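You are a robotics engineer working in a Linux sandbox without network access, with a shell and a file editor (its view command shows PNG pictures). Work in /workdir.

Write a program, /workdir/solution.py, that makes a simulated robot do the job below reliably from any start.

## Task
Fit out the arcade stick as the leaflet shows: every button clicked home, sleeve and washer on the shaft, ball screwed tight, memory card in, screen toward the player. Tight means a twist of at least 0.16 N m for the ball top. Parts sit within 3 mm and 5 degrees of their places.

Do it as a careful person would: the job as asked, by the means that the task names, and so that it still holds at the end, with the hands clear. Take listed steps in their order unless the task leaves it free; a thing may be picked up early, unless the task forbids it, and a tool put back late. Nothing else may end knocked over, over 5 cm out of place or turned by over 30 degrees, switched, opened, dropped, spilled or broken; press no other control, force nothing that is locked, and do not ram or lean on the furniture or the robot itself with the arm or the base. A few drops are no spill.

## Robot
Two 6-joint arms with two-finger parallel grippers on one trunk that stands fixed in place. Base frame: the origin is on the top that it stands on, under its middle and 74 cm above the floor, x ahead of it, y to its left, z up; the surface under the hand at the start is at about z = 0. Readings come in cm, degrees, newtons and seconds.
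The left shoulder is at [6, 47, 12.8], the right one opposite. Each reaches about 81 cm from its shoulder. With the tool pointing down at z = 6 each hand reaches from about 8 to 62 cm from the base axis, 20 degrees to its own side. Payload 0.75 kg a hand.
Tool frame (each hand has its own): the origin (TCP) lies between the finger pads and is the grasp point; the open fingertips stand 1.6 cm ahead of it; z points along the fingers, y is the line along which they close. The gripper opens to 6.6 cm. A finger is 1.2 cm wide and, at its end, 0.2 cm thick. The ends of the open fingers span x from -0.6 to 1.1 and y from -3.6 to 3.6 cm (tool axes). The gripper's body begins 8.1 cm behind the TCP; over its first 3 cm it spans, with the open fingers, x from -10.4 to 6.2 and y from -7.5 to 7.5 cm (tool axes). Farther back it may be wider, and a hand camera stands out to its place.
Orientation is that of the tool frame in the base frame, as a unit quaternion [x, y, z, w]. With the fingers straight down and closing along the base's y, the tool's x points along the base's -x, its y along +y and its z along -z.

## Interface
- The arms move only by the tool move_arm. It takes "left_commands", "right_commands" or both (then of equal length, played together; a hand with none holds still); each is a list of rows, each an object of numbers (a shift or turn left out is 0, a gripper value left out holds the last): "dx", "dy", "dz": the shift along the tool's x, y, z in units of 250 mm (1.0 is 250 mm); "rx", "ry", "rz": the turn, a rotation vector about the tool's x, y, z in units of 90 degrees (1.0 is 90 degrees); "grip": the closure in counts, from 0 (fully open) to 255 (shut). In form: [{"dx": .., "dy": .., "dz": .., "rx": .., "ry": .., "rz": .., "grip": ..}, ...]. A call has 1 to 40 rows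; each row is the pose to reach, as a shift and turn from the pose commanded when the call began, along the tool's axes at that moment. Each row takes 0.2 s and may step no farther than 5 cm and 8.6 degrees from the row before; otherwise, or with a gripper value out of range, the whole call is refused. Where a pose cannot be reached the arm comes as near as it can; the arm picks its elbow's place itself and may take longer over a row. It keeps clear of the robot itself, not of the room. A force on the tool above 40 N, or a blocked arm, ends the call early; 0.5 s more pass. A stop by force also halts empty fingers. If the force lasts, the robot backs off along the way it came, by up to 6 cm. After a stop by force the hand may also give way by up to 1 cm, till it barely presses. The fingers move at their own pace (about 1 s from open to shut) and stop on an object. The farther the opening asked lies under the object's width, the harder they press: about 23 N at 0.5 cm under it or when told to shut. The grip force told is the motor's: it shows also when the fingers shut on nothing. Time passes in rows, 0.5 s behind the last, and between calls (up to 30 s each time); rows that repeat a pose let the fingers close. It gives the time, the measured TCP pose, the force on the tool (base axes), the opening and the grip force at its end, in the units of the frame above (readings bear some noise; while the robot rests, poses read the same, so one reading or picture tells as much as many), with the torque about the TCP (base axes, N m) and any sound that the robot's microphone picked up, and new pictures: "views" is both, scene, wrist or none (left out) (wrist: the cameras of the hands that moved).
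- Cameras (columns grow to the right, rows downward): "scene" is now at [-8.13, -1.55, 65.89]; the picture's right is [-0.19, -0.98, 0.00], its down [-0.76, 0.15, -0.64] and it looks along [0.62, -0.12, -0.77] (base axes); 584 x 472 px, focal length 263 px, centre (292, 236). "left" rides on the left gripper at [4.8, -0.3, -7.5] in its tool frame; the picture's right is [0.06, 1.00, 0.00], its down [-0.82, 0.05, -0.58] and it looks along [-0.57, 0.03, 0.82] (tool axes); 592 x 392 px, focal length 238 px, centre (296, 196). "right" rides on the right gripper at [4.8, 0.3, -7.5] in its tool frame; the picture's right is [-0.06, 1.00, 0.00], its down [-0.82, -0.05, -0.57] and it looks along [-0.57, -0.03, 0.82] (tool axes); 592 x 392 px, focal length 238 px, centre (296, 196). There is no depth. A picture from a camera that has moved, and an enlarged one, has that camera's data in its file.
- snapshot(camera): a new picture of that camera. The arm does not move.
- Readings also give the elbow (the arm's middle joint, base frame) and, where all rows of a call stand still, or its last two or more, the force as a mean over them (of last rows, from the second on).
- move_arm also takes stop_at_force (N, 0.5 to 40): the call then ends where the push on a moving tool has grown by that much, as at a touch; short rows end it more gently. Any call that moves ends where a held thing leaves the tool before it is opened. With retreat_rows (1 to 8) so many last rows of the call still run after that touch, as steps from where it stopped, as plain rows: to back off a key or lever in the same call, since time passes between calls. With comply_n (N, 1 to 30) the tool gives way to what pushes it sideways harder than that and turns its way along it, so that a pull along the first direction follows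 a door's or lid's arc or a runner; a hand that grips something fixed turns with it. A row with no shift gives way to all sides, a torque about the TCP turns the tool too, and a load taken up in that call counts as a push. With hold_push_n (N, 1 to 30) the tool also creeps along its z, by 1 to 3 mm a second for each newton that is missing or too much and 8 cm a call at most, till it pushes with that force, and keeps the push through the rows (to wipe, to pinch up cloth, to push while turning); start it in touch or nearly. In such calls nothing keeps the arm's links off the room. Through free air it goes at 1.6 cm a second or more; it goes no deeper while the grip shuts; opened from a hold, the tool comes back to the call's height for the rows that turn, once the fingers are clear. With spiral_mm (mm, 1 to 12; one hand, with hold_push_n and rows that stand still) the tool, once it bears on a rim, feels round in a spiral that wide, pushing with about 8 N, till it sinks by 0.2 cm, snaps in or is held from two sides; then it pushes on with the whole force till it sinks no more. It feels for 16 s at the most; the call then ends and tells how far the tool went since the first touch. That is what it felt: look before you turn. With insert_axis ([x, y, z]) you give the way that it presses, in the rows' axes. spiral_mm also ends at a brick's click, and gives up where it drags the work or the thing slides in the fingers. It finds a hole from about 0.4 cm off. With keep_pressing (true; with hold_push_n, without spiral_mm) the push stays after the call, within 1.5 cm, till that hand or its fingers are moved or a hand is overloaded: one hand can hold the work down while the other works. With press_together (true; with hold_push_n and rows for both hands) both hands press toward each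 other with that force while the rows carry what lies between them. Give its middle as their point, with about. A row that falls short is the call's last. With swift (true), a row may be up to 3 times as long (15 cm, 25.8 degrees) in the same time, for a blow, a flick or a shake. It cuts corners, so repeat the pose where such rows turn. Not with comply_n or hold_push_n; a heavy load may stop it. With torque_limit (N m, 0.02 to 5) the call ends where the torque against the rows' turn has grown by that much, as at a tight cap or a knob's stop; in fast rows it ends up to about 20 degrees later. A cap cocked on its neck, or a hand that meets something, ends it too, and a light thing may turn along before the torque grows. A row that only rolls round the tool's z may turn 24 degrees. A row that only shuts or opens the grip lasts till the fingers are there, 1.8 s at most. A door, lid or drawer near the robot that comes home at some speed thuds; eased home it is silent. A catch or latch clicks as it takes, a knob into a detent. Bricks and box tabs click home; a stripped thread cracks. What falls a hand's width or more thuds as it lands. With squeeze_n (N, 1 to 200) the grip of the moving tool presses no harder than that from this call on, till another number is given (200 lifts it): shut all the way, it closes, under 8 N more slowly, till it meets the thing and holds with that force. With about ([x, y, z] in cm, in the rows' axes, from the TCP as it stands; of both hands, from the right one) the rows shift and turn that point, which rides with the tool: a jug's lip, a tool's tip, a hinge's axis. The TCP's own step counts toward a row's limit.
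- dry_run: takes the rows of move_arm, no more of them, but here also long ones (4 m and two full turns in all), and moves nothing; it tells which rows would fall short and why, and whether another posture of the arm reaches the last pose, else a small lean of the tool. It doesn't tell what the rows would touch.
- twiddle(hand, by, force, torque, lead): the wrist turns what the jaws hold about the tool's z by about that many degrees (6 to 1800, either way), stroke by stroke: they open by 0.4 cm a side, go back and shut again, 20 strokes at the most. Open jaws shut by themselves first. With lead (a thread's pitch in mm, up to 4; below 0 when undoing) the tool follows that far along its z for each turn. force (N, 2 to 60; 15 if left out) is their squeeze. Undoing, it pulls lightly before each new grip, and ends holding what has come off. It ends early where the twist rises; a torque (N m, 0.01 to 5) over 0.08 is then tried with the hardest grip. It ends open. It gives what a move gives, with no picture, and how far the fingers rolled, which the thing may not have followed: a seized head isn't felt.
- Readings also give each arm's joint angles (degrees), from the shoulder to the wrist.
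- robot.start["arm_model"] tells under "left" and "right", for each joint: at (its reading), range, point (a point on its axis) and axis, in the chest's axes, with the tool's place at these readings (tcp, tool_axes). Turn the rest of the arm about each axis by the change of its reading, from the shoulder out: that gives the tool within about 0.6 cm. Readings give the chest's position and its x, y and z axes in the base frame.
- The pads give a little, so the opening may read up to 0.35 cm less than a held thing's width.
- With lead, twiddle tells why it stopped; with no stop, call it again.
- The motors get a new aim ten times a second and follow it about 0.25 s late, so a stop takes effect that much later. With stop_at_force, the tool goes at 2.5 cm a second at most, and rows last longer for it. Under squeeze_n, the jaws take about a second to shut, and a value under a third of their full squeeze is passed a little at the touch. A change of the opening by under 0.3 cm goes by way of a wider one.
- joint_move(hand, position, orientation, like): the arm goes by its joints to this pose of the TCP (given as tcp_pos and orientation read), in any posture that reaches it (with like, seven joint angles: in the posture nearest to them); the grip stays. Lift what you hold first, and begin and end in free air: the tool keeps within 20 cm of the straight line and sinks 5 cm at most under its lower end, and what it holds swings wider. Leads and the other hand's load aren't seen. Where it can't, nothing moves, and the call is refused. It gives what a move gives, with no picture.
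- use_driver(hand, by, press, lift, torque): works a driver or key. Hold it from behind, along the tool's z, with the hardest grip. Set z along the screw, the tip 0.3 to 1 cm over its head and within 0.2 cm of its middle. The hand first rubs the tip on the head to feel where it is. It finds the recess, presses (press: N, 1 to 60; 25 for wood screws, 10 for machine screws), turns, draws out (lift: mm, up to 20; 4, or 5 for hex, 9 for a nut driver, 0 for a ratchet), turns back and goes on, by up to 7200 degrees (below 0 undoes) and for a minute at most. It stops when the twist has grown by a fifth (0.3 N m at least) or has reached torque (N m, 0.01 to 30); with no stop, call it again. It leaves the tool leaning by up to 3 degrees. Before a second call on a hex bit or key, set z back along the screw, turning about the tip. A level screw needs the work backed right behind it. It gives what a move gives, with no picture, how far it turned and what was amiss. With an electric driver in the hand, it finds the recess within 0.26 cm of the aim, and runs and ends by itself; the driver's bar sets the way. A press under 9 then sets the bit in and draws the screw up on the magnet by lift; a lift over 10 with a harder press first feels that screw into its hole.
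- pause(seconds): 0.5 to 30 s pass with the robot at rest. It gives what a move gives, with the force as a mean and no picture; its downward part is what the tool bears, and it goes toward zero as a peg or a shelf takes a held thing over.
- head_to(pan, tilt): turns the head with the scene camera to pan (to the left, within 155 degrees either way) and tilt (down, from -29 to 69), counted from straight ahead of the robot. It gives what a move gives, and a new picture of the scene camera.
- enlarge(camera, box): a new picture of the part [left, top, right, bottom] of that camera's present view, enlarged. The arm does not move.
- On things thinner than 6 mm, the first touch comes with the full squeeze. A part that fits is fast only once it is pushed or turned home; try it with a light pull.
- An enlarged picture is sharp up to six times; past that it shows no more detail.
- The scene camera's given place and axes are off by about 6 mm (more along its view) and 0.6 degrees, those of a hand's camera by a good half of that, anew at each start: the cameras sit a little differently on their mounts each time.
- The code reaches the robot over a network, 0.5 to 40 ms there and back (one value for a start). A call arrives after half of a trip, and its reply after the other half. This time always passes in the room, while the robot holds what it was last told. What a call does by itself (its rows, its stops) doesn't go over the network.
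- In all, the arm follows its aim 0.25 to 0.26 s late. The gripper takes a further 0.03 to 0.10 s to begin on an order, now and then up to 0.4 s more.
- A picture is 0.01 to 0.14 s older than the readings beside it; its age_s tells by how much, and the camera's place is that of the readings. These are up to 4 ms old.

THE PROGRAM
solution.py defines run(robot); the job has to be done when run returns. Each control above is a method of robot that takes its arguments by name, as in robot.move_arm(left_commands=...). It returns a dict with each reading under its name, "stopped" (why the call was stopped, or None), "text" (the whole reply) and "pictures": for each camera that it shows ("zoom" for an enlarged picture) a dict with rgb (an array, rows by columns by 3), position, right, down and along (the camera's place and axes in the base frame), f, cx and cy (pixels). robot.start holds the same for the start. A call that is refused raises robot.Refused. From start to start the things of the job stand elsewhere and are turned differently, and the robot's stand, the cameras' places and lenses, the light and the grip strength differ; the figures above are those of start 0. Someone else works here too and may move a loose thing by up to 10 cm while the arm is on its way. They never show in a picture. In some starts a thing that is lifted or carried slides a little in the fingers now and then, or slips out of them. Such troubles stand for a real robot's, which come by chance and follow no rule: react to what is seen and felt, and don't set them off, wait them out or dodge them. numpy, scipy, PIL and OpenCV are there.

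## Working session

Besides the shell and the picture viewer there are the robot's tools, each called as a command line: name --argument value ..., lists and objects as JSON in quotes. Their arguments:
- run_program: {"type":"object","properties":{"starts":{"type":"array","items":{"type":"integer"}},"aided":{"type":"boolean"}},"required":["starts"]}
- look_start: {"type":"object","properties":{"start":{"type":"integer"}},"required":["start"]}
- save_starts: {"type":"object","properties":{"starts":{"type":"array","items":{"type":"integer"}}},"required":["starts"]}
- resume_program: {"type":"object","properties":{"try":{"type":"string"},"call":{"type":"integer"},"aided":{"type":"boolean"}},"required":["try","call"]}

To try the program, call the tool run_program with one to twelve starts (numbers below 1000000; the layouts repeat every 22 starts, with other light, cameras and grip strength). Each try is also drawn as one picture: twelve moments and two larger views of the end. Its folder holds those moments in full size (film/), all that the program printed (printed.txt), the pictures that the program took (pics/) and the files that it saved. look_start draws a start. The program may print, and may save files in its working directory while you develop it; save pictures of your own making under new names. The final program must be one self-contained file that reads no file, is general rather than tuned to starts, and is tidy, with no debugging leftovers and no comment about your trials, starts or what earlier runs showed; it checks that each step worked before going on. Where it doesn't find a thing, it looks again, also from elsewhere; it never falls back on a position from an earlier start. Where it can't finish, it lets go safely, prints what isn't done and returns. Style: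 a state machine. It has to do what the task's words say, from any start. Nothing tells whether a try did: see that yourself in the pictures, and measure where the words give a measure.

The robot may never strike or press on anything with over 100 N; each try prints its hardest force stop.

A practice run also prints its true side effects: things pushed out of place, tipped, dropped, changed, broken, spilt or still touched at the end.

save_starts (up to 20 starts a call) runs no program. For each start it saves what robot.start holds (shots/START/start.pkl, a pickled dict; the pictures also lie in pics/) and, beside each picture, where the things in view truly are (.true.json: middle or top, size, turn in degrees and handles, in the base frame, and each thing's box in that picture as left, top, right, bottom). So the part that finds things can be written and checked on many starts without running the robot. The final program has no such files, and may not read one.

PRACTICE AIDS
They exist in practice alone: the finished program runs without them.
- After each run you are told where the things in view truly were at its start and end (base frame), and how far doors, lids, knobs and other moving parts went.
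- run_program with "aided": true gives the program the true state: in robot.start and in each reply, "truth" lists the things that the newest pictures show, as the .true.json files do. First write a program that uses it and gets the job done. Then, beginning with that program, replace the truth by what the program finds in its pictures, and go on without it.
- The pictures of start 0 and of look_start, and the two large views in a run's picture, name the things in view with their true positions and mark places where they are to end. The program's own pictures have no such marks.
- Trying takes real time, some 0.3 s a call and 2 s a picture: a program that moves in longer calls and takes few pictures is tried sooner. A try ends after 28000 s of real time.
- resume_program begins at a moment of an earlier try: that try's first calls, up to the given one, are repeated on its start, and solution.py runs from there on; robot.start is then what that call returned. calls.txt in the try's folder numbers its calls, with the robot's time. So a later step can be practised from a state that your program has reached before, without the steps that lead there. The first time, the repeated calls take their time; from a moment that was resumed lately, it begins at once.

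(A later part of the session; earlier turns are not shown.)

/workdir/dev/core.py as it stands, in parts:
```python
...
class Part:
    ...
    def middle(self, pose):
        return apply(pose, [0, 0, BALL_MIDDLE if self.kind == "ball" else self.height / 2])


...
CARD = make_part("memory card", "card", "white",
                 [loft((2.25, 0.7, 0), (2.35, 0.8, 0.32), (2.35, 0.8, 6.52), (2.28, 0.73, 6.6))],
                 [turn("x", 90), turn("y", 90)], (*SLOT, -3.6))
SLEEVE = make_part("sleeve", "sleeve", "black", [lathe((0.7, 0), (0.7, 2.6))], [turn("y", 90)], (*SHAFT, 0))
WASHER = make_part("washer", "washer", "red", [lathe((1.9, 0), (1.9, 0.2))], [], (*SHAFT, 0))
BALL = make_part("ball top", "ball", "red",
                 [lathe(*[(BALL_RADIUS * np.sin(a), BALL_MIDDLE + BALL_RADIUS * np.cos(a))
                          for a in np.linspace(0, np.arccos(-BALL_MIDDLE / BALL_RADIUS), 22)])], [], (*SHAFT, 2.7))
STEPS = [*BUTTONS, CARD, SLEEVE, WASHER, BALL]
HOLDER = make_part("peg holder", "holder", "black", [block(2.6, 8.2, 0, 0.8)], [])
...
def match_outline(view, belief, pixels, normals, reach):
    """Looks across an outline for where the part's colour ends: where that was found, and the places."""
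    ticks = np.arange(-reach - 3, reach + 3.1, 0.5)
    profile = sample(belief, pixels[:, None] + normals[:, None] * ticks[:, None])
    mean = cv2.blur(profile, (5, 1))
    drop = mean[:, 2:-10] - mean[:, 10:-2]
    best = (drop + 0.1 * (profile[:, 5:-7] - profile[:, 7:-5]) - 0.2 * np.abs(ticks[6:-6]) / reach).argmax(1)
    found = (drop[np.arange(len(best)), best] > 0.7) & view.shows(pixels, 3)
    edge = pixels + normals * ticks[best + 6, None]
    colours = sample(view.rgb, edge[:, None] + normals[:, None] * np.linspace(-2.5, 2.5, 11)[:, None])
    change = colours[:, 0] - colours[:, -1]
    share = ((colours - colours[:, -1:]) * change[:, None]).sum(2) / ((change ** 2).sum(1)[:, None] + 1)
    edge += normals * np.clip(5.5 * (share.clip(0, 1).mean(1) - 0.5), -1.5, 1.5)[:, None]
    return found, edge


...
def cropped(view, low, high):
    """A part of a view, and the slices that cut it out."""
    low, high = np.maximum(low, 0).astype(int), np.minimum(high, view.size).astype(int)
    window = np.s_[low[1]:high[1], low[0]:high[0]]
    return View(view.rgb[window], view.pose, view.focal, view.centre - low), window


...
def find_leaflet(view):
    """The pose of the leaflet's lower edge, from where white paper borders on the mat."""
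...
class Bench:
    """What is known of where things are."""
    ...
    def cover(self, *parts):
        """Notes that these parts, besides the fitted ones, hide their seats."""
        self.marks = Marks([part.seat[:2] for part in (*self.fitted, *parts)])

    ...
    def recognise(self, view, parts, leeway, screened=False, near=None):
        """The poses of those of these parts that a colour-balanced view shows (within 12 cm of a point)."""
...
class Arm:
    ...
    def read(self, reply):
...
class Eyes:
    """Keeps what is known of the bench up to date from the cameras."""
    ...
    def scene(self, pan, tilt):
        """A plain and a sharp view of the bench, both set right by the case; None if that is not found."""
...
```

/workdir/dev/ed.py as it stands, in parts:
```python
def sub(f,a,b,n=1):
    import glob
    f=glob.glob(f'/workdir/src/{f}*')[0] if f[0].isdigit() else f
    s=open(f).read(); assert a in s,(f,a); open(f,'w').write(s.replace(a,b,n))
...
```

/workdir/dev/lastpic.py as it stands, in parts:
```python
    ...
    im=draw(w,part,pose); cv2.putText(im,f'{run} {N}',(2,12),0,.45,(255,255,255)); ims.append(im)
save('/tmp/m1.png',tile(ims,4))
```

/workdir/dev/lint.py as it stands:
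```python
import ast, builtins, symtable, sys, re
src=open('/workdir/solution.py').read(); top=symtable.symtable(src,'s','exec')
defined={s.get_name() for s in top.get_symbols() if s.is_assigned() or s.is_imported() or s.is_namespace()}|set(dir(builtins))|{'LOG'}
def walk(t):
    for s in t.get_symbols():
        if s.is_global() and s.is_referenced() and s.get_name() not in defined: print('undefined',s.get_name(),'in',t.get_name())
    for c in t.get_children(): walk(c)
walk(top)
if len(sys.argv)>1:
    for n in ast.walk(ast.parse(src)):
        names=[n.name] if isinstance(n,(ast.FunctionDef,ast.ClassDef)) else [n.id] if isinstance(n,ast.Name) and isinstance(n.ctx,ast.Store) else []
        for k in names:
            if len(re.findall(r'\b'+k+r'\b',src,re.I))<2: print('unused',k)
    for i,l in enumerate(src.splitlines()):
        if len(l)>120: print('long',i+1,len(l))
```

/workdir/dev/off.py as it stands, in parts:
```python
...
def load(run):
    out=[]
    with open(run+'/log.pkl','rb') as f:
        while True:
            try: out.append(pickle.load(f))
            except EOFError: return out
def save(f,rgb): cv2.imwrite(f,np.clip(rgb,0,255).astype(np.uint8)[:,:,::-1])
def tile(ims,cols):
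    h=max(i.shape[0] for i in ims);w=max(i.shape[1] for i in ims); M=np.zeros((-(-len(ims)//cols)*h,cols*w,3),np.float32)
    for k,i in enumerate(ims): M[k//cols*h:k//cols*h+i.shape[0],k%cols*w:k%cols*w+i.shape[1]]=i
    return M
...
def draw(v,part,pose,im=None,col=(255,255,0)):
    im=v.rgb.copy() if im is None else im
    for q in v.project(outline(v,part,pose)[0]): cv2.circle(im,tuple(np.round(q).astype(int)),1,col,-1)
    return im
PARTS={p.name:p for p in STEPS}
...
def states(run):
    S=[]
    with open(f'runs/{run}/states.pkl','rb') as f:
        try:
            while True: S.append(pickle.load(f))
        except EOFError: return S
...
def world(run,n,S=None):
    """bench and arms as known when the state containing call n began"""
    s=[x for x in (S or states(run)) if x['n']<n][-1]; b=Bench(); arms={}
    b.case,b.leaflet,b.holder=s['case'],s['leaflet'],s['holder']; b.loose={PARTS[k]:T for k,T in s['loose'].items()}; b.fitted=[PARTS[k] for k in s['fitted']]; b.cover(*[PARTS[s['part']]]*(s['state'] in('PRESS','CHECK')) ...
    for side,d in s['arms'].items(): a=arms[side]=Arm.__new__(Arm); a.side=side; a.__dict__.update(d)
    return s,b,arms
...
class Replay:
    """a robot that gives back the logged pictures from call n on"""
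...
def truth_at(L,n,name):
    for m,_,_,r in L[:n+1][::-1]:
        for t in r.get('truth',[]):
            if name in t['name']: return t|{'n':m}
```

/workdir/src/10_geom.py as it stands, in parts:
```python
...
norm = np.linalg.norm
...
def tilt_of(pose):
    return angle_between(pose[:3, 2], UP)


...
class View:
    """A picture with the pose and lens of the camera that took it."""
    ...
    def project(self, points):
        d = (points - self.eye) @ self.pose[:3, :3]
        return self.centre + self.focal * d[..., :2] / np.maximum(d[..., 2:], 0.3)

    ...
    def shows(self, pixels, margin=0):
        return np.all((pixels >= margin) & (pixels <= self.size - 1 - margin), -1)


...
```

```bash
cd /workdir && cat dev/chk_all.py; cat dev/drop.py; cat build.sh; cat off.py 2>/dev/null || cat dev/off.py; ls dev runs
```

```text
"""replays every survey (mode s) or wide locate (mode h) of some runs and compares with the truth"""
from off import *
import re
from multiprocessing import Pool
cv2.setNumThreads(1); core.note=lambda *a:None
def err(part,pose,t,e0=0):
    e=norm((part.middle(pose)-t['centre']-e0)[:2]); a=tilt_of(pose); tt=t['tilt']
    if part in(SLEEVE,CARD,WASHER): a,tt=min(a,180-a),min(tt,180-tt)
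    return e,(0 if part is BALL else a-tt)
def job(run):
    S=states(run); L=load('runs/'+run); N=open(f'runs/{run}/notes.txt').read(); out=[]; done=set(); tot=0; t0=time.time(); k=0
    for n in map(int,re.findall(r'(\d+) survey True' if MODE=='s' else r'(\d+) locate True',N)):
        s,b,arms=world(run,n,S); part=PARTS[s['part']]; t=truth_at(L,n,part.name)
        if t is None: continue
        key=(part,tuple(np.round(t['centre'])),t['tilt']//10)
        if key in done: continue
        done.add(key); k+=1
        if MODE=='s':
            b.loose={}; Eyes(Replay(run,n-4),b).survey(0,0); e0=b.case[:3,3]-truth_at(L,n,'case')['centre']
            if b.holder is None: out.append(f'{n} holder MISSING')
            for p in (STEPS if n<10 else [part]):
                t=truth_at(L,n,p.name); tot+=1
                if t is None or t['n']<n-4: out.append(f'{n} {p.name} hidden'+' BUT FOUND'*(p in b.loose)); continue
                if p not in b.loose: out.append(f"{n} {p.name} MISSING {t['centre']} {t['tilt']}"); continue
                e,a=err(p,b.loose[p],t,e0)
                if e>0.8 or abs(a)>10: out.append(f"{n} {p.name} e{e:.1f} a{a:.0f} {t['centre']} {t['tilt']}")
        else:
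            v,b,A,s=handview(run,n,S); A.opening=6.6; ok=Eyes(None,b).locate(A,v,part,True); tot+=1
            e,a=err(part,b.loose[part],t)
            if not ok or e>1.8 or abs(a)>8: out.append(f"{n} {part.name} {'' if ok else 'MISSING'} e{e:.1f} a{a:.0f} {t['centre']} {t['tilt']}")
    return f'{run} {tot} ({(time.time()-t0)/max(k,1):.1f}s each)\n'+''.join('   '+o+'\n' for o in out)
MODE=sys.argv[1]
with Pool() as P_: print(''.join(P_.map(job,[os.path.basename(r) for a in sys.argv[2:] for r in sorted(glob.glob(f'runs/{a}*'))],1)))
DROPPED=set(); RNG=np.random.default_rng()
def maybe_drop(j,path):
    if j.hold is None or j.part in DROPPED: return path
    DROPPED.add(j.part); A=j.arm; k=RNG.integers(3,len(path)); up=RNG.uniform(0,3); tilt=RNG.uniform(-20,20)
    path=[A.joints(within_reach(A,shift(z=up*s)@A.forward(q)@turn('y',tilt*s))) for q,s in zip(path[:k],np.linspace(0,1,k))]
    A.follow(path); A.grip(A.opening+1); A.grip(0); note('DROP',j.part.name,A.pose[:3,3]); raise Blocked('test drop')
_check=Job.check
def _skip(j):
    note('!! blocked GAVE UP',j.part.name); STEPS.remove(j.part); j.visits.clear(); j.bench.loose.pop(j.part,None)
    if j.hold is not None: j.put_down()
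    if not j.bench.unfitted: j.park(); return State.DONE
    j.part,j.examined,j.misfits,j.last_seen=j.bench.unfitted[0],False,0,None; return State.CHOOSE
_finish=Job.finish
Job.finish=lambda j:_skip(j) if j.bench.unfitted else _finish(j)
PATIENCE.update({State.SEARCH:12,State.GRASP:9,State.SURVEY:5})
#!/bin/bash
# build.sh dev [tail.py] : development build with logging; build.sh : the plain build (lines marked #dev are left out)
cd /workdir; cat src/*.py > dev/core.py
if [ -n "$1" ]; then shift; cp dev/core.py solution.py; printf '\n\n' >> solution.py; cat dev/head.py "$@" >> solution.py; else grep -v '#dev' dev/core.py > solution.py; fi
python3 -m py_compile solution.py
python3 dev/lint.py
"""offline helpers"""
import sys, json, pickle, glob, os, time
sys.path.insert(0,'/workdir/dev')
from core import *
import core
np.set_printoptions(suppress=True,precision=2,linewidth=220)
def pic(f):
    p=json.load(open(f[:-4]+'.json')); p['rgb']=cv2.imread(f)[:,:,::-1].copy(); return p
def load(run):
    out=[]
    with open(run+'/log.pkl','rb') as f:
        while True:
            try: out.append(pickle.load(f))
            except EOFError: return out
def save(f,rgb): cv2.imwrite(f,np.clip(rgb,0,255).astype(np.uint8)[:,:,::-1])
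def tile(ims,cols):
    h=max(i.shape[0] for i in ims);w=max(i.shape[1] for i in ims); M=np.zeros((-(-len(ims)//cols)*h,cols*w,3),np.float32)
    for k,i in enumerate(ims): M[k//cols*h:k//cols*h+i.shape[0],k%cols*w:k%cols*w+i.shape[1]]=i
    return M
def truths(run):
    T={}
    for n,_,_,r in load(run):
        for t in r.get('truth',[]):
            k=t['name'].replace('large ','').replace('small ','').replace(' button','').replace('shaft ','').replace('dust ','').replace('memory card','card').replace(' top','').replace('arcade stick ','')
            if k=='leaflet' and abs(t['centre'][1])>35: continue
            T.setdefault(k,t)
    return T
core.note=print
def draw(v,part,pose,im=None,col=(255,255,0)):
    im=v.rgb.copy() if im is None else im
    for q in v.project(outline(v,part,pose)[0]): cv2.circle(im,tuple(np.round(q).astype(int)),1,col,-1)
    return im
PARTS={p.name:p for p in STEPS}
def heldview(run,n):
    mount,hold,op,name=pickle.load(open(f'{run}/my/{n:04d}.pkl','rb')); v=View.of(pic(f'{run}/my/{n:04d}_zoom.png')); v.pose=mount
    return v,PARTS[name],hold,op
def heldim(run,n):
    v,part,hold,op=heldview(run,n); im=draw(v,part,hold)
    for q in v.project(finger_edges(op)[0][::3]): cv2.circle(im,tuple(np.round(q).astype(int)),1,(0,255,255),-1)
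    return im
def moves(run):
    last={}
    for n,name,kw,r in load(run):
        for t in r.get('truth',[]):
            k=t['name']
            if k=='leaflet' or 'centre' not in t: continue
            x=np.r_[t['centre'],t.get('tilt',0)/30]
            if k in last and np.abs(x-last[k][1]).max()>0.15: print(' ',k,last[k][0],'->',n,last[k][1][:3],x[:3],t.get('tilt'))
            last[k]=(n,x)
def states(run):
    S=[]
    with open(f'runs/{run}/states.pkl','rb') as f:
        try:
            while True: S.append(pickle.load(f))
        except EOFError: return S
core.P=lambda T: np.r_[T[:3,3],swing(UP*np.sign(T[2,2]),T[:3,2])[:2]]; P=core.P; core.tru=lambda *a:''
def world(run,n,S=None):
    """bench and arms as known when the state containing call n began"""
    s=[x for x in (S or states(run)) if x['n']<n][-1]; b=Bench(); arms={}
    b.case,b.leaflet,b.holder=s['case'],s['leaflet'],s['holder']; b.loose={PARTS[k]:T for k,T in s['loose'].items()}; b.fitted=[PARTS[k] for k in s['fitted']]; b.cover(*[PARTS[s['part']]]*(s['state'] in('PRESS','CHECK')))
    for side,d in s['arms'].items(): a=arms[side]=Arm.__new__(Arm); a.side=side; a.__dict__.update(d)
    return s,b,arms
def handview(run,n,S=None):
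    s,b,arms=world(run,n,S); A=arms[s['side']]; v=A.view_of(pic(glob.glob(f'runs/{run}/my/{n:04d}_*.png')[0]))
    if A.balance is not None: v.rgb*=A.balance
    return v,b,A,s
def drawcase(v,case,marks,im=None,k=2):
    im=cv2.resize((v.rgb/255).clip(0,1)**.75*255,None,fx=k,fy=k) if im is None else im
    found,t,_=marks.match(replace(v,rgb=cv2.GaussianBlur(v.rgb,(0,0),.6)),case,2)
    for q,f in zip(v.project(apply(case,marks.points)),found): cv2.circle(im,tuple(np.round((q+.5)*k-.5).astype(int)),1,(0,255,0) if f else (255,0,255),-1)
    return im
class Replay:
    """a robot that gives back the logged pictures from call n on"""
    def __init__(s,run,n): s.run,s.n=run,n-1
    def __getattr__(s,name):
        def call(**kw):
            s.n+=1; return {'pictures':{f.split('_')[-1][:-4]:pic(f) for f in glob.glob(f'runs/{s.run}/my/{s.n:04d}_*.png')}}
        return call
def truth_at(L,n,name):
    for m,_,_,r in L[:n+1][::-1]:
        for t in r.get('truth',[]):
            if name in t['name']: return t|{'n':m}
dev:
__pycache__
bundle.py
bundle2.py
chk_all.py
chk_calib.py
chk_case.py
chk_case2.py
chk_rec.py
chk_survey.py
core.py
core_old.py
drop.py
ed.py
fingerfit.py
head.py
lag2.py
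lagfit.py
lastpic.py
lib0.py
lint.py
off.py
profilefit.py
surveys.pkl
t1.py
t10.py
t11.py
t12.py
t2.py
t3.py
t4.py
t5.py
t6.py
t7.py
t8.py
t9.py
vis0.py
x0.py

runs:
002_start0
003_start22
003_start3
003_start31
003_start9
004_start1
005_start10
005_start2
006_start10
007_start0
007_start1
007_start10
007_start2
007_start3
007_start4
007_start5
007_start6
007_start7
007_start8
007_start9
008_start3
009_start0
009_start1
009_start5
009_start7
010_start5
011_start7
012_start7
013_start7
014_start1
014_start5
014_start7
015_start0
016_start0
017_start5
017_start7
018_start5
019_start5
020_start9
021_start3
021_start5
022_start5
023_start5
024_start1
024_start3
024_start5
024_start7
025_start5
026_start5
027_start0
027_start10
027_start2
027_start29
027_start4
027_start6
027_start8
027_start9
028_start0
029_start0
030_start9
031_start1
031_start10
031_start3
031_start5
031_start6
031_start7
```

```bash
cd /workdir && cat py; cat dev/head.py; cat dev/ed.py; cat brief.py; ls shots | head -50; du -sh runs; df -h /tmp /workdir | cat; free -g
```

```text
#!/bin/bash
cd /workdir; cat src/*.py > dev/core.py; PYTHONPATH=/workdir/dev:$PYTHONPATH exec python3 "$@"
import pickle, json, os, time
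np.set_printoptions(suppress=True,linewidth=200,precision=2)
class Log:
    def __init__(s, robot):
        s._r=robot; s.start=robot.start; s.Refused=robot.Refused; s.n=0
        s.f=open('log.pkl','wb'); s._put('start',{},robot.start)
        global LOG; LOG=s
    def _put(s,name,kw,r):
        d={k:v for k,v in r.items() if k!='pictures'}
        d['pictures']={c:{k:v for k,v in p.items() if k!='rgb'} for c,p in (r.get('pictures') or {}).items()}
        s.truth=r.get('truth') or getattr(s,'truth',[])
        pickle.dump((s.n,name,kw,d),s.f); s.f.flush()
        os.makedirs('my',exist_ok=True)
        for c,p in (r.get('pictures') or {}).items():
            cv2.imwrite(f'my/{s.n:04d}_{c}.png',p['rgb'][:,:,::-1],[cv2.IMWRITE_PNG_COMPRESSION,1])
            json.dump({k:np.asarray(v).tolist() for k,v in p.items() if k!='rgb'},open(f'my/{s.n:04d}_{c}.json','w'))
    def __getattr__(s,name):
        def call(**kw):
            try:
                r=getattr(s._r,name)(**kw)
            except s.Refused as e:
                s.n+=1; s._put(name,kw,{'refused':str(e),'text':''}); raise
            s.n+=1; s._put(name,kw,r); return r
        return call
_nf=open('notes.txt','w')
def note(*a): print(LOG.n,*a,file=_nf,flush=True)
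def tru(A,part): return [(t['centre'],t['yaw'],t.get('tilt')) for t in LOG.truth if part.name in t['name']]
def keep_held(A,hold,part): pickle.dump((A.mount,hold,A.opening,part.name),open(f'my/{LOG.n:04d}.pkl','wb'))
_cf=open('states.pkl','wb')
def checkpoint(j,state):
    b=j.bench
    pickle.dump(dict(n=LOG.n,state=state.name,part=j.part.name,side=j.arm.side,hold=j.hold,case=b.case,leaflet=b.leaflet,holder=b.holder,loose={p.name:T for p,T in b.loose.items()},fitted=[p.name for p in b.fitted],
      plan=j.plan and (j.plan.tool,j.plan.opening,j.plan.pose),job={k:v for k,v in j.__dict__.items() if isinstance(v,(bool,int,float,np.ndarray))},
      arms={a.side:{k:getattr(a,k) for k in ('offsets','calibrated','balance','mount','given_mount','command','q','shoulder','opening')} for a in j.arms}),_cf); _cf.flush()
def P(T): return np.r_[T[:3,3],swing(UP*np.sign(T[2,2]),T[:3,2])[:2]]
def maybe_drop(j,path): return path
def sub(f,a,b,n=1):
    import glob
    f=glob.glob(f'/workdir/src/{f}*')[0] if f[0].isdigit() else f
    s=open(f).read(); assert a in s,(f,a); open(f,'w').write(s.replace(a,b,n))
def between(f,a,b,new):
    import glob
    f=glob.glob(f'/workdir/src/{f}*')[0]
    s=open(f).read(); i=s.index(a); j=s.index(b,i+1); open(f,'w').write(s[:i]+new+s[j:])
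#!/usr/bin/env python3
"""one line per part: the states gone through"""
import sys,glob,re
for pat in sys.argv[1:]:
  for r in sorted(glob.glob(f'runs/{pat}*')):
    print(r); cur=None; out=[]
    for l in open(r+'/notes.txt'):
        m=re.match(r'(\d+) == (\w+) (.*) (left|right) ([\d.]+)',l)
        if m:
            if m[3]!=cur: cur=m[3]; out.append([f'  {m[1]} {cur.split()[0]}:'])
            out[-1].append(m[2].lower()+('(L)' if m[4]=='left' and m[2]!='CHOOSE' else ''))
        elif '!!' in l: out[-1].append('!!'+l.split('blocked')[1].strip()[:60])
    plain=0
    for o in out:
        s=' '.join(x for x in o[1:] if x!='choose'); s=re.sub(r'(\b\S+)( \1(?= |$))+',lambda m:f'{m[1]}*{m[0].count(" ")+1}',s)
        if s.replace('prepare survey calibrate ','') in ('grasp carry insert press check','grasp carry insert check','examine grasp carry insert press check'): plain+=1
        else: print(o[0],s[:400])
    print('  plain:',plain)
0
1
10
2
3
4
5
6
7
8
9
3.9G	runs
Filesystem      Size  Used Avail Use% Mounted on
/dev/vda        252G  5.5G   76G   7% /
/dev/vda        252G  5.5G   76G   7% /
               total        used        free      shared  buff/cache   available
Mem:               3           0           3           0           0           3
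Swap:              0           0           0
```

```bash
cd /workdir && mkdir -p /tmp/sv && cat > dev/mk_sv.py <<'E'
"""caches the sharp view of each distinct survey"""
from off import *
import re
from multiprocessing import Pool
cv2.setNumThreads(1); core.note=lambda *a:None
def job(run):
    S=states(run); L=load('runs/'+run); N=open(f'runs/{run}/notes.txt').read(); done=set()
    for n in map(int,re.findall(r'(\d+) survey True',N)):
        s,b,arms=world(run,n,S); part=PARTS[s['part']]; t=truth_at(L,n,part.name)
        if t is None or t['n']<n-4 and n>10: continue
        key=(part,tuple(np.round(t['centre'])),t['tilt']//10)
        if key in done: continue
        done.add(key)
        views=Eyes(Replay(run,n-4),b).scene(0,0); v=views[1]
        T={p.name:truth_at(L,n,p.name) for p in (STEPS if n<10 else [part])}
        T={k:t for k,t in T.items() if t is not None and t['n']>=n-4}
        pickle.dump(dict(rgb=v.rgb.astype(np.float16),pose=v.pose,focal=v.focal,centre=v.centre,case=b.case,leaflet=find_leaflet(views[0]),fitted=s['fitted'],T=T,first=n<10,e0=b.case[:3,3]-truth_at(L,n,'case')['centre']),open(f'/tmp/sv/{run}_{n}.pkl','wb'))
with Pool() as P_: P_.map(job,[os.path.basename(r) for a in sys.argv[1:] for r in sorted(glob.glob(f'runs/{a}*'))],1)
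E
time ./py dev/mk_sv.py 027 031; ls /tmp/sv | wc -l; du -sh /tmp/sv
```

```text
94
581M	/tmp/sv
real	1m26.957s
user	2m35.749s
sys	0m6.997s
```

```bash
cd /workdir && cat > dev/sv.py <<'E'
from off import *
core.note=lambda *a:None
def sv(f):
    d=pickle.load(open(f if f[0]=='/' else f'/tmp/sv/{f}.pkl','rb')); b=Bench(); b.case,b.leaflet=d['case'],d['leaflet']; b.fitted=[PARTS[k] for k in d['fitted']]; b.cover()
    return View(d['rgb'].astype(np.float32),d['pose'],d['focal'],d['centre']),b,d
def err(part,pose,t,e0=0):
    e=norm((part.middle(pose)-t['centre']-e0)[:2]); a=tilt_of(pose); tt=t['tilt']
    if part in(SLEEVE,CARD,WASHER): a,tt=min(a,180-a),min(tt,180-tt)
    return e,(0 if part is BALL else a-tt)
def job(f):
    v,b,d=sv(f); out=[]
    b.holder=b.recognise(v,[HOLDER],0.1).get(HOLDER)
    if b.holder is None: out.append('holder MISSING')
    cols={PARTS[k].colour for k in d['T']}
    found=b.recognise(v,[p for p in b.unfitted if p.colour in cols],0.1)
    for k,t in d['T'].items():
        p=PARTS[k]
        if p not in found: out.append(f"{k} MISSING {t['centre']} {t['tilt']}"); continue
        e,a=err(p,found[p],t,d['e0'])
        if e>0.8 or abs(a)>10: out.append(f"{k} e{e:.1f} a{a:.0f} {t['centre']} {t['tilt']}")
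    return ''.join(f'{os.path.basename(f)[:-4]} {o}\n' for o in out)
if __name__=='__main__':
    from multiprocessing import Pool
    cv2.setNumThreads(1)
    with Pool() as P_: print(''.join(P_.map(job,sorted(f for a in sys.argv[1:] for f in glob.glob(f'/tmp/sv/{a}.pkl')),1)))
E
cat > /tmp/a.py <<'E'
from sv import *
for f in sorted(glob.glob('/tmp/sv/*_?.pkl')):
    v,b,d=sv(f); b.holder=b.recognise(v,[HOLDER],0.1).get(HOLDER)
    b.recognise(v,[p for p in STEPS if p.colour in('red','black')],0.1)
    print(f)
    for s in sorted(b.sightings,key=lambda s:-s.score):
        if s.score>0.6:
            m=s.part.middle(s.pose); k=min(d['T'],key=lambda k:norm((d['T'][k]['centre']+d['e0']-m)[:2])); 
            print(f"   {s.score:.2f} {s.part.name[:6]:6} tilt {tilt_of(s.pose):3.0f} is {k[:6]} {norm((d['T'][k]['centre']+d['e0']-m)[:2]):.1f}",end=';')
    print()
E
time ./py /tmp/a.py
```

```text
/tmp/sv/027_start0_7.pkl
   1.40 red bu tilt 136 is ball t 0.2;   1.37 red bu tilt   0 is red bu 0.1;   1.31 washer tilt   0 is washer 0.1;   1.28 sleeve tilt   0 is sleeve 0.1;   1.24 washer tilt   1 is washer 0.6;   1.21 ball t tilt   0 is ball t 0.2;   1.15 red bu tilt 145 is washer 0.4;   1.07 ball t tilt   0 is red bu 0.1;   1.02 ball t tilt   0 is washer 0.2;   0.95 washer tilt  13 is ball t 1.6;   0.71 washer tilt  23 is red bu 1.5;
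/tmp/sv/027_start10_7.pkl
   1.40 red bu tilt 138 is ball t 0.1;   1.37 ball t tilt   0 is ball t 0.3;   1.37 red bu tilt   0 is red bu 0.1;   1.31 washer tilt   0 is washer 0.3;   1.24 washer tilt   2 is washer 0.8;   1.16 red bu tilt 143 is washer 0.2;   1.09 ball t tilt   0 is red bu 0.1;   1.02 ball t tilt   0 is washer 0.0;   0.97 washer tilt   8 is ball t 1.5;   0.77 sleeve tilt   0 is green  23.3;   0.76 sleeve tilt  90 is green  21.2;   0.75 sleeve tilt   0 is green  9.2;   0.75 sleeve tilt  90 is green  17.5;   0.74 washer tilt  22 is red bu 1.1;   0.71 sleeve tilt   0 is green  11.7;   0.64 sleeve tilt  90 is green  15.1;   0.63 sleeve tilt   0 is washer 22.3;   0.61 sleeve tilt   0 is green  13.0;
/tmp/sv/027_start29_7.pkl
   1.38 red bu tilt 136 is ball t 0.3;   1.36 red bu tilt   0 is red bu 0.3;   1.32 washer tilt   0 is washer 0.4;   1.29 ball t tilt   0 is ball t 0.5;   1.25 washer tilt   2 is washer 0.9;   1.22 sleeve tilt   0 is sleeve 0.3;   1.14 red bu tilt 144 is washer 0.1;   1.10 ball t tilt   0 is red bu 0.2;   1.04 ball t tilt   0 is washer 0.1;   0.93 washer tilt  10 is ball t 1.6;   0.82 sleeve tilt  90 is yellow 15.3;   0.77 sleeve tilt   0 is memory 16.7;   0.75 washer tilt  21 is red bu 0.8;   0.72 sleeve tilt   0 is yellow 9.7;   0.70 sleeve tilt   0 is yellow 13.3;   0.70 sleeve tilt   0 is yellow 14.2;   0.67 sleeve tilt   0 is red bu 12.5;   0.60 sleeve tilt   0 is memory 15.0;
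/tmp/sv/027_start2_7.pkl
   1.36 ball t tilt   0 is ball t 0.2;   1.34 red bu tilt   0 is red bu 0.3;   1.31 red bu tilt 147 is ball t 0.2;   1.30 washer tilt   0 is washer 0.2;   1.25 washer tilt   1 is washer 0.8;   1.24 sleeve tilt   0 is sleeve 0.2;   1.14 red bu tilt 141 is washer 0.3;   1.08 ball t tilt   0 is red bu 0.3;   1.01 washer tilt   2 is ball t 0.9;   1.00 ball t tilt   0 is washer 0.1;   0.70 washer tilt  23 is red bu 1.0;
/tmp/sv/027_start4_7.pkl
   1.40 red bu tilt 135 is ball t 0.2;   1.33 red bu tilt   0 is red bu 0.1;   1.26 washer tilt   0 is washer 0.0;   1.22 ball t tilt   0 is ball t 0.2;   1.16 sleeve tilt   0 is sleeve 0.1;   1.16 red bu tilt 141 is washer 0.5;   1.13 ball t tilt   0 is red bu 0.1;   1.04 washer tilt   1 is washer 0.7;   1.01 ball t tilt   0 is washer 0.3;   0.93 washer tilt  14 is ball t 1.6;   0.77 washer tilt  22 is red bu 1.0;   0.74 sleeve tilt  90 is blue b 10.0;   0.67 sleeve tilt   0 is blue b 7.6;
/tmp/sv/027_start6_7.pkl
   1.37 red bu tilt   0 is red bu 0.1;   1.35 red bu tilt 142 is ball t 0.3;   1.24 ball t tilt   0 is ball t 0.1;   1.21 washer tilt   0 is washer 0.1;   1.16 red bu tilt 138 is washer 0.6;   1.08 ball t tilt   0 is red bu 0.1;   1.03 ball t tilt   0 is washer 0.3;   1.02 washer tilt   1 is washer 0.8;   1.01 washer tilt   4 is ball t 0.9;   0.84 sleeve tilt   0 is sleeve 0.1;   0.70 washer tilt  23 is red bu 1.5;   0.62 sleeve tilt  90 is memory 1.1;
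/tmp/sv/027_start8_7.pkl
   1.37 red bu tilt   0 is red bu 0.4;   1.29 red bu tilt 135 is ball t 0.2;   1.24 ball t tilt   0 is ball t 0.3;   1.22 sleeve tilt   0 is sleeve 0.0;   1.20 washer tilt   0 is washer 0.1;   1.17 red bu tilt 140 is washer 0.7;   1.07 ball t tilt   0 is red bu 0.4;   1.03 washer tilt   1 is washer 0.6;   1.00 ball t tilt   0 is washer 0.4;   0.92 washer tilt   8 is ball t 1.5;   0.75 sleeve tilt  90 is green  13.5;   0.75 sleeve tilt  90 is green  13.6;   0.73 sleeve tilt  90 is yellow 7.2;   0.71 sleeve tilt   0 is purple 7.8;   0.70 sleeve tilt  90 is yellow 9.9;   0.69 sleeve tilt  90 is purple 8.1;   0.68 washer tilt  25 is red bu 1.8;   0.67 sleeve tilt   0 is yellow 7.6;   0.62 sleeve tilt   0 is yellow 10.2;   0.60 sleeve tilt   0 is purple 8.6;
/tmp/sv/027_start9_7.pkl
   1.34 red bu tilt   0 is red bu 0.0;   1.29 washer tilt   0 is washer 0.1;   1.24 red bu tilt 145 is ball t 0.3;   1.24 ball t tilt   0 is ball t 0.1;   1.22 ball t tilt   0 is red bu 0.1;   1.18 washer tilt   3 is washer 0.3;   1.13 red bu tilt 144 is washer 0.5;   1.11 sleeve tilt  90 is sleeve 0.2;   1.06 washer tilt   2 is ball t 0.8;   0.93 washer tilt   6 is red bu 0.6;   0.91 ball t tilt   0 is washer 0.3;
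/tmp/sv/031_start10_7.pkl
   1.41 red bu tilt 138 is ball t 0.0;   1.37 red bu tilt   0 is red bu 0.1;   1.29 washer tilt   0 is washer 0.3;   1.21 washer tilt   2 is washer 0.9;   1.17 ball t tilt   0 is ball t 0.3;   1.16 red bu tilt 143 is washer 0.2;   1.10 ball t tilt   0 is red bu 0.1;   1.04 ball t tilt   0 is washer 0.1;   0.98 washer tilt   9 is ball t 1.5;   0.81 sleeve tilt  90 is green  17.1;   0.78 sleeve tilt   0 is green  18.0;   0.75 washer tilt  21 is red bu 1.1;   0.73 sleeve tilt  90 is green  11.9;   0.69 sleeve tilt   0 is green  9.2;   0.64 sleeve tilt  90 is washer 33.9;   0.64 sleeve tilt   0 is green  11.6;
/tmp/sv/031_start1_7.pkl
   1.36 red bu tilt   0 is red bu 0.2;   1.33 red bu tilt 137 is ball t 0.4;   1.25 ball t tilt   0 is ball t 0.2;   1.24 washer tilt   0 is washer 0.2;   1.19 washer tilt   3 is washer 0.4;   1.18 sleeve tilt   0 is sleeve 0.4;   1.15 red bu tilt 143 is washer 0.6;   1.10 ball t tilt   0 is red bu 0.2;   1.03 ball t tilt   0 is washer 0.4;   0.90 washer tilt  10 is ball t 1.3;   0.72 washer tilt  23 is red bu 1.3;
/tmp/sv/031_start3_7.pkl
   1.38 red bu tilt 135 is ball t 0.4;   1.36 red bu tilt   0 is red bu 0.2;   1.33 washer tilt   0 is washer 0.0;   1.24 sleeve tilt   0 is sleeve 0.1;   1.21 ball t tilt   0 is ball t 0.0;   1.17 washer tilt   1 is washer 0.4;   1.09 red bu tilt 146 is washer 0.4;   1.06 ball t tilt   0 is red bu 0.2;   0.96 washer tilt   9 is ball t 1.2;   0.90 ball t tilt   0 is washer 0.2;   0.78 sleeve tilt  90 is orange 8.4;   0.73 washer tilt  20 is red bu 1.9;   0.68 sleeve tilt  90 is orange 8.8;   0.65 sleeve tilt  90 is orange 9.3;   0.62 sleeve tilt   0 is orange 7.9;   0.62 sleeve tilt   0 is blue b 6.8;
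/tmp/sv/031_start5_7.pkl
   1.39 red bu tilt   0 is red bu 0.1;   1.29 ball t tilt   0 is ball t 0.1;   1.27 washer tilt   0 is washer 0.1;   1.24 red bu tilt   0 is ball t 0.2;   1.18 sleeve tilt   0 is sleeve 0.1;   1.16 washer tilt   2 is washer 0.5;   1.16 ball t tilt   0 is red bu 0.2;   1.15 red bu tilt 143 is washer 0.5;   1.01 ball t tilt   0 is washer 0.3;   0.98 washer tilt   9 is ball t 0.5;   0.84 washer tilt  17 is red bu 0.9;
/tmp/sv/031_start6_7.pkl
   1.38 red bu tilt   0 is red bu 0.1;   1.38 red bu tilt 142 is ball t 0.3;   1.26 ball t tilt   0 is ball t 0.1;   1.22 washer tilt   0 is washer 0.1;   1.17 red bu tilt 138 is washer 0.6;   1.08 ball t tilt   0 is red bu 0.1;   1.06 washer tilt   1 is washer 0.8;   1.04 ball t tilt   0 is washer 0.3;   0.98 washer tilt   5 is ball t 0.9;   0.96 sleeve tilt   0 is sleeve 0.1;   0.70 washer tilt  23 is red bu 1.5;   0.64 sleeve tilt  90 is memory 1.1;
/tmp/sv/031_start7_7.pkl
   1.37 red bu tilt   0 is red bu 0.1;   1.37 red bu tilt 136 is ball t 0.3;   1.34 ball t tilt   0 is ball t 0.2;   1.32 washer tilt   0 is washer 0.1;   1.28 sleeve tilt   0 is sleeve 0.1;   1.26 washer tilt   2 is washer 0.6;   1.12 red bu tilt 145 is washer 0.4;   1.12 ball t tilt   0 is red bu 0.2;   1.03 ball t tilt   0 is washer 0.2;   0.96 washer tilt  11 is ball t 1.2;   0.82 sleeve tilt   0 is memory 15.6;   0.76 washer tilt  21 is red bu 1.1;   0.72 sleeve tilt   0 is memory 13.8;   0.65 sleeve tilt  90 is yellow 13.2;   0.64 sleeve tilt   0 is yellow 9.6;
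real	0m27.593s
user	0m26.150s
sys	0m2.868s
```

```bash
cd /workdir && cat > /tmp/a.py <<'E'
from sv import *
ims=[]
for f in ['031_start10_7','027_start29_7','031_start7_7','027_start6_7','031_start1_7','027_start4_7']:
    v,b,d=sv(f); b.holder=b.recognise(v,[HOLDER],0.1).get(HOLDER)
    b.recognise(v,[SLEEVE],0.1)
    for s in sorted(b.sightings,key=lambda s:-s.score)[:3]:
        if s.score>0.7:
            c=v.project(s.part.middle(s.pose)); w,_=cropped(v,c-45,c+45); w=View(cv2.resize(w.rgb,None,fx=3,fy=3),w.pose,w.focal*3,(w.centre+.5)*3-.5)
            im=draw(w,s.part,s.pose,(w.rgb/255).clip(0,1)**.7*255); cv2.putText(im,f'{f[:11]} {s.score:.2f}',(2,14),0,.5,(255,255,0)); ims.append(im)
save('/tmp/m1.png',tile(ims,5))
E
rm -f /tmp/m?.png; time ./py /tmp/a.py
```

```text
real	0m7.613s
user	0m7.232s
sys	0m0.931s
```

View /tmp/m1.png

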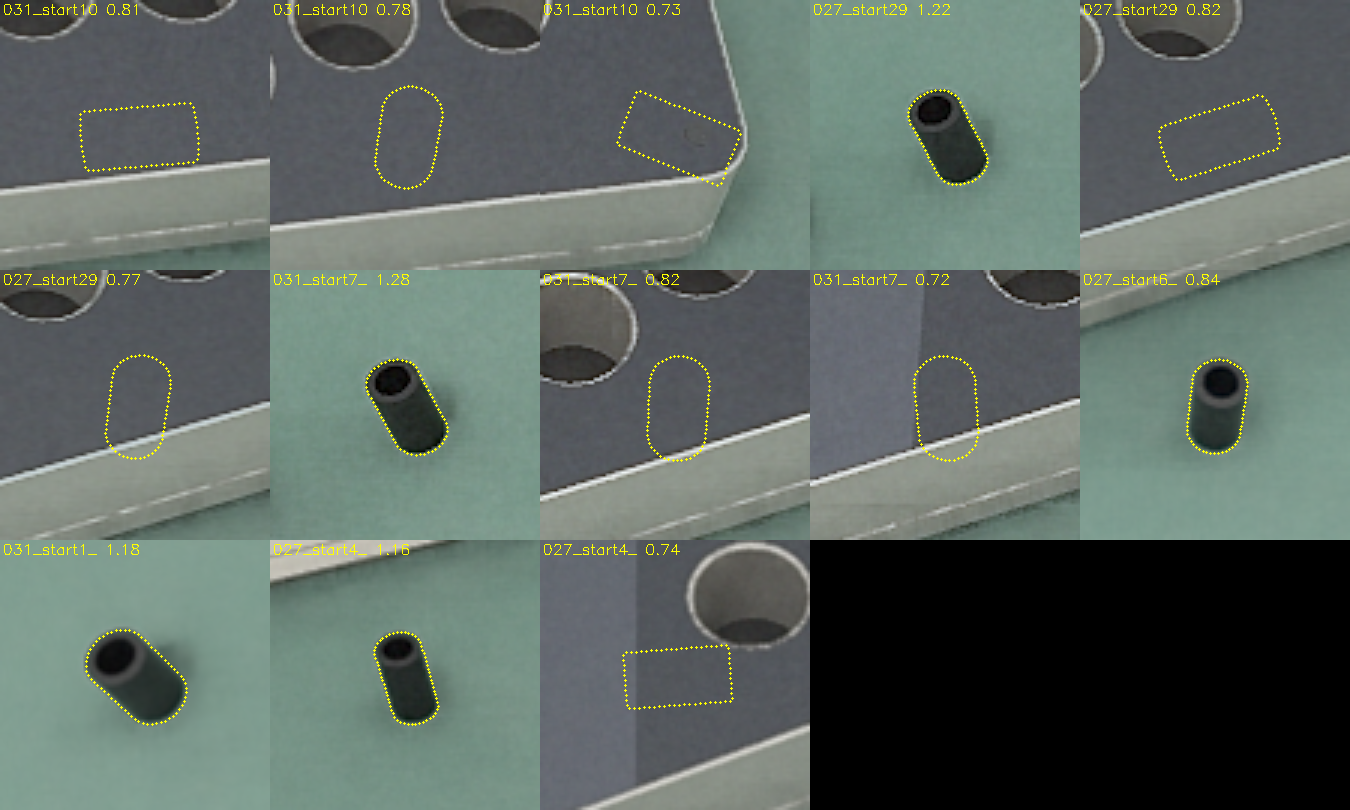

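```bash
cd /workdir && cat > /tmp/e.py <<'E'
from ed import *
sub('30','''    found = (drop[np.arange(len(best)), best] > 0.7) & view.shows(pixels, 3)
''','')
sub('30','''    return found, edge
''','''    return (drop[np.arange(len(best)), best] > 0.7) & (norm(change, axis=1) > 15) & view.shows(pixels, 3), edge
''')
E
./py /tmp/e.py; time ./py dev/sv.py '*'
```

```text
027_start0_7 red button e39.7 a136 [43.9, -41.3, 1.5] 0
027_start0_7 ball top e39.5 a0 [47.7, -1.9, 1.6] 0
027_start10_62 white button MISSING [55.8, -26.3, 1.9] 84
027_start10_7 red button e34.6 a138 [27.0, -37.9, 1.5] 0
027_start10_7 sleeve MISSING [46.5, 3.3, 1.3] 0
027_start10_7 ball top e34.7 a0 [42.3, -6.8, 1.6] 0
027_start29_7 red button e54.7 a136 [18.3, -37.8, 1.5] 0
027_start29_7 ball top e54.9 a0 [36.9, 13.8, 1.6] 0
027_start2_7 white button e0.4 a82 [31.8, -55.5, 1.5] 0
027_start4_7 red button e50.2 a135 [25.3, -30.2, 1.5] 0
027_start4_7 ball top e50.4 a0 [51.5, 12.8, 1.6] 0
027_start6_7 memory card e1.6 a0 [44.9, -24.5, 3.3] 0
027_start9_7 white button e0.0 a137 [10.5, -23.8, 1.5] 0
031_start10_337 red button e17.7 a52 [26.5, -15.2, 6.9] 84
031_start10_7 red button e34.6 a138 [27.0, -37.9, 1.5] 0
031_start10_7 sleeve e38.5 a90 [46.5, 3.3, 1.3] 0
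031_start10_7 ball top e34.7 a0 [42.3, -6.8, 1.6] 0
031_start1_1006 washer MISSING [25.2, -7.4, 5.4] 180
031_start1_1055 ball top e45.9 a0 [46.7, -47.4, 1.7] 54
031_start1_260 green button e0.3 a-128 [24.5, -14.4, 6.3] 128
031_start1_310 green button e0.2 a-112 [26.0, -21.9, 6.3] 112
031_start1_424 red button e23.1 a-7 [30.1, -18.7, 6.4] 146
031_start1_657 orange button e0.4 a-94 [41.4, -31.4, 1.5] 180
031_start3_1016 ball top e39.6 a0 [41.2, -19.6, 1.6] 131
031_start3_152 blue button e0.1 a10 [26.6, -18.0, 6.2] 38
031_start3_261 green button e0.2 a-120 [23.8, -25.0, 6.3] 120
031_start3_297 green button e0.3 a-119 [23.7, -24.9, 6.3] 119
031_start3_338 yellow button MISSING [-52.8, -79.0, -72.4] 84
031_start3_392 red button e49.3 a52 [51.5, -44.0, 1.6] 84
031_start3_571 pink button MISSING [27.6, -26.0, 3.2] 180
031_start3_7 red button e43.5 a135 [50.7, -38.3, 1.5] 0
031_start3_7 ball top e43.7 a0 [42.2, 4.4, 1.6] 0
031_start3_952 washer MISSING [26.5, -8.2, 6.1] 156
031_start3_992 ball top e63.3 a0 [42.2, 4.4, 1.6] 0
031_start5_158 blue button e0.1 a-180 [31.2, -9.8, 6.8] 180
031_start5_192 blue button e0.2 a-180 [27.4, -14.7, 6.3] 180
031_start5_586 pink button e0.4 a33 [34.4, -24.3, 6.2] 52
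031_start5_757 memory card e1.5 a32 [43.2, -48.3, 2.3] 58
031_start6_280 green button e0.1 a-97 [21.3, -17.4, 1.5] 180
031_start6_38 purple button e0.6 a19 [30.1, -24.6, 6.8] 91
031_start6_7 memory card e1.4 a0 [44.9, -24.5, 3.3] 0
031_start6_886 ball top e0.8 a0 [47.6, 0.9, 2.4] 117
031_start7_145 white button MISSING [47.1, -23.4, 1.6] 84
031_start7_197 blue button e3.8 a48 [38.8, -24.8, 1.5] 0
031_start7_327 green button e0.0 a73 [24.2, -21.7, 6.2] 37
031_start7_36 purple button e0.7 a89 [28.1, -22.3, 6.2] 47
031_start7_445 red button e30.7 a20 [23.4, -13.9, 6.3] 115
031_start7_559 pink button e3.2 a136 [33.9, -23.9, 4.7] 0
031_start7_670 memory card e0.9 a0 [31.9, -5.3, 7.7] 90

real	1m29.340s
user	2m27.649s
sys	0m25.407s
```

```bash
cd /workdir && cat > dev/svshow.py <<'E'
from sv import *
ims=[]
for a in sys.argv[1:]:
    f,k=a.split(':'); v,b,d=sv(f); k=[x for x in d['T'] if x.startswith(k)][0]; p=PARTS[k]; b.holder=b.recognise(v,[HOLDER],0.1).get(HOLDER)
    t=np.array(d['T'][k]['centre'])+d['e0']; b.recognise(v,[p],0.1,near=t)
    c=v.project(t); h=40 if p is not CARD else 70; w,_=cropped(v,c-h,c+h); z=120/h; w=View(cv2.resize(w.rgb,None,fx=z,fy=z),w.pose,w.focal*z,(w.centre+.5)*z-.5)
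    im=(w.rgb/255).clip(0,1)**.8*255; S=[s for s in b.sightings if s.pose is not None and norm(p.middle(s.pose)-t)<4]
    if S: s=max(S,key=lambda s:s.score); draw(w,p,s.pose,im); cv2.putText(im,f'{s.score:.2f} {tilt_of(s.pose):.0f}',(2,232),0,.5,(255,255,0))
    cv2.putText(im,f"{f[4:]} {d['T'][k]['tilt']}",(2,14),0,.5,(255,255,0)); ims.append(im)
save('/tmp/m1.png',tile(ims,6))
E
rm -f /tmp/m?.png; ./py dev/svshow.py 027_start0_7:ball 027_start0_7:red 027_start10_62:white 027_start2_7:white 027_start9_7:white 027_start6_7:mem 031_start1_260:gr 031_start1_310:gr 031_start1_657:or 031_start3_261:gr 031_start5_158:bl 031_start5_192:bl 031_start5_586:pi 031_start6_280:gr 031_start7_145:wh 031_start7_197:bl 031_start7_327:gr 031_start7_36:pu 031_start7_559:pi 031_start1_1006:wa 031_start3_952:wa 031_start5_757:mem 031_start3_571:pi 031_start1_424:red
```

```text
(no output)
```

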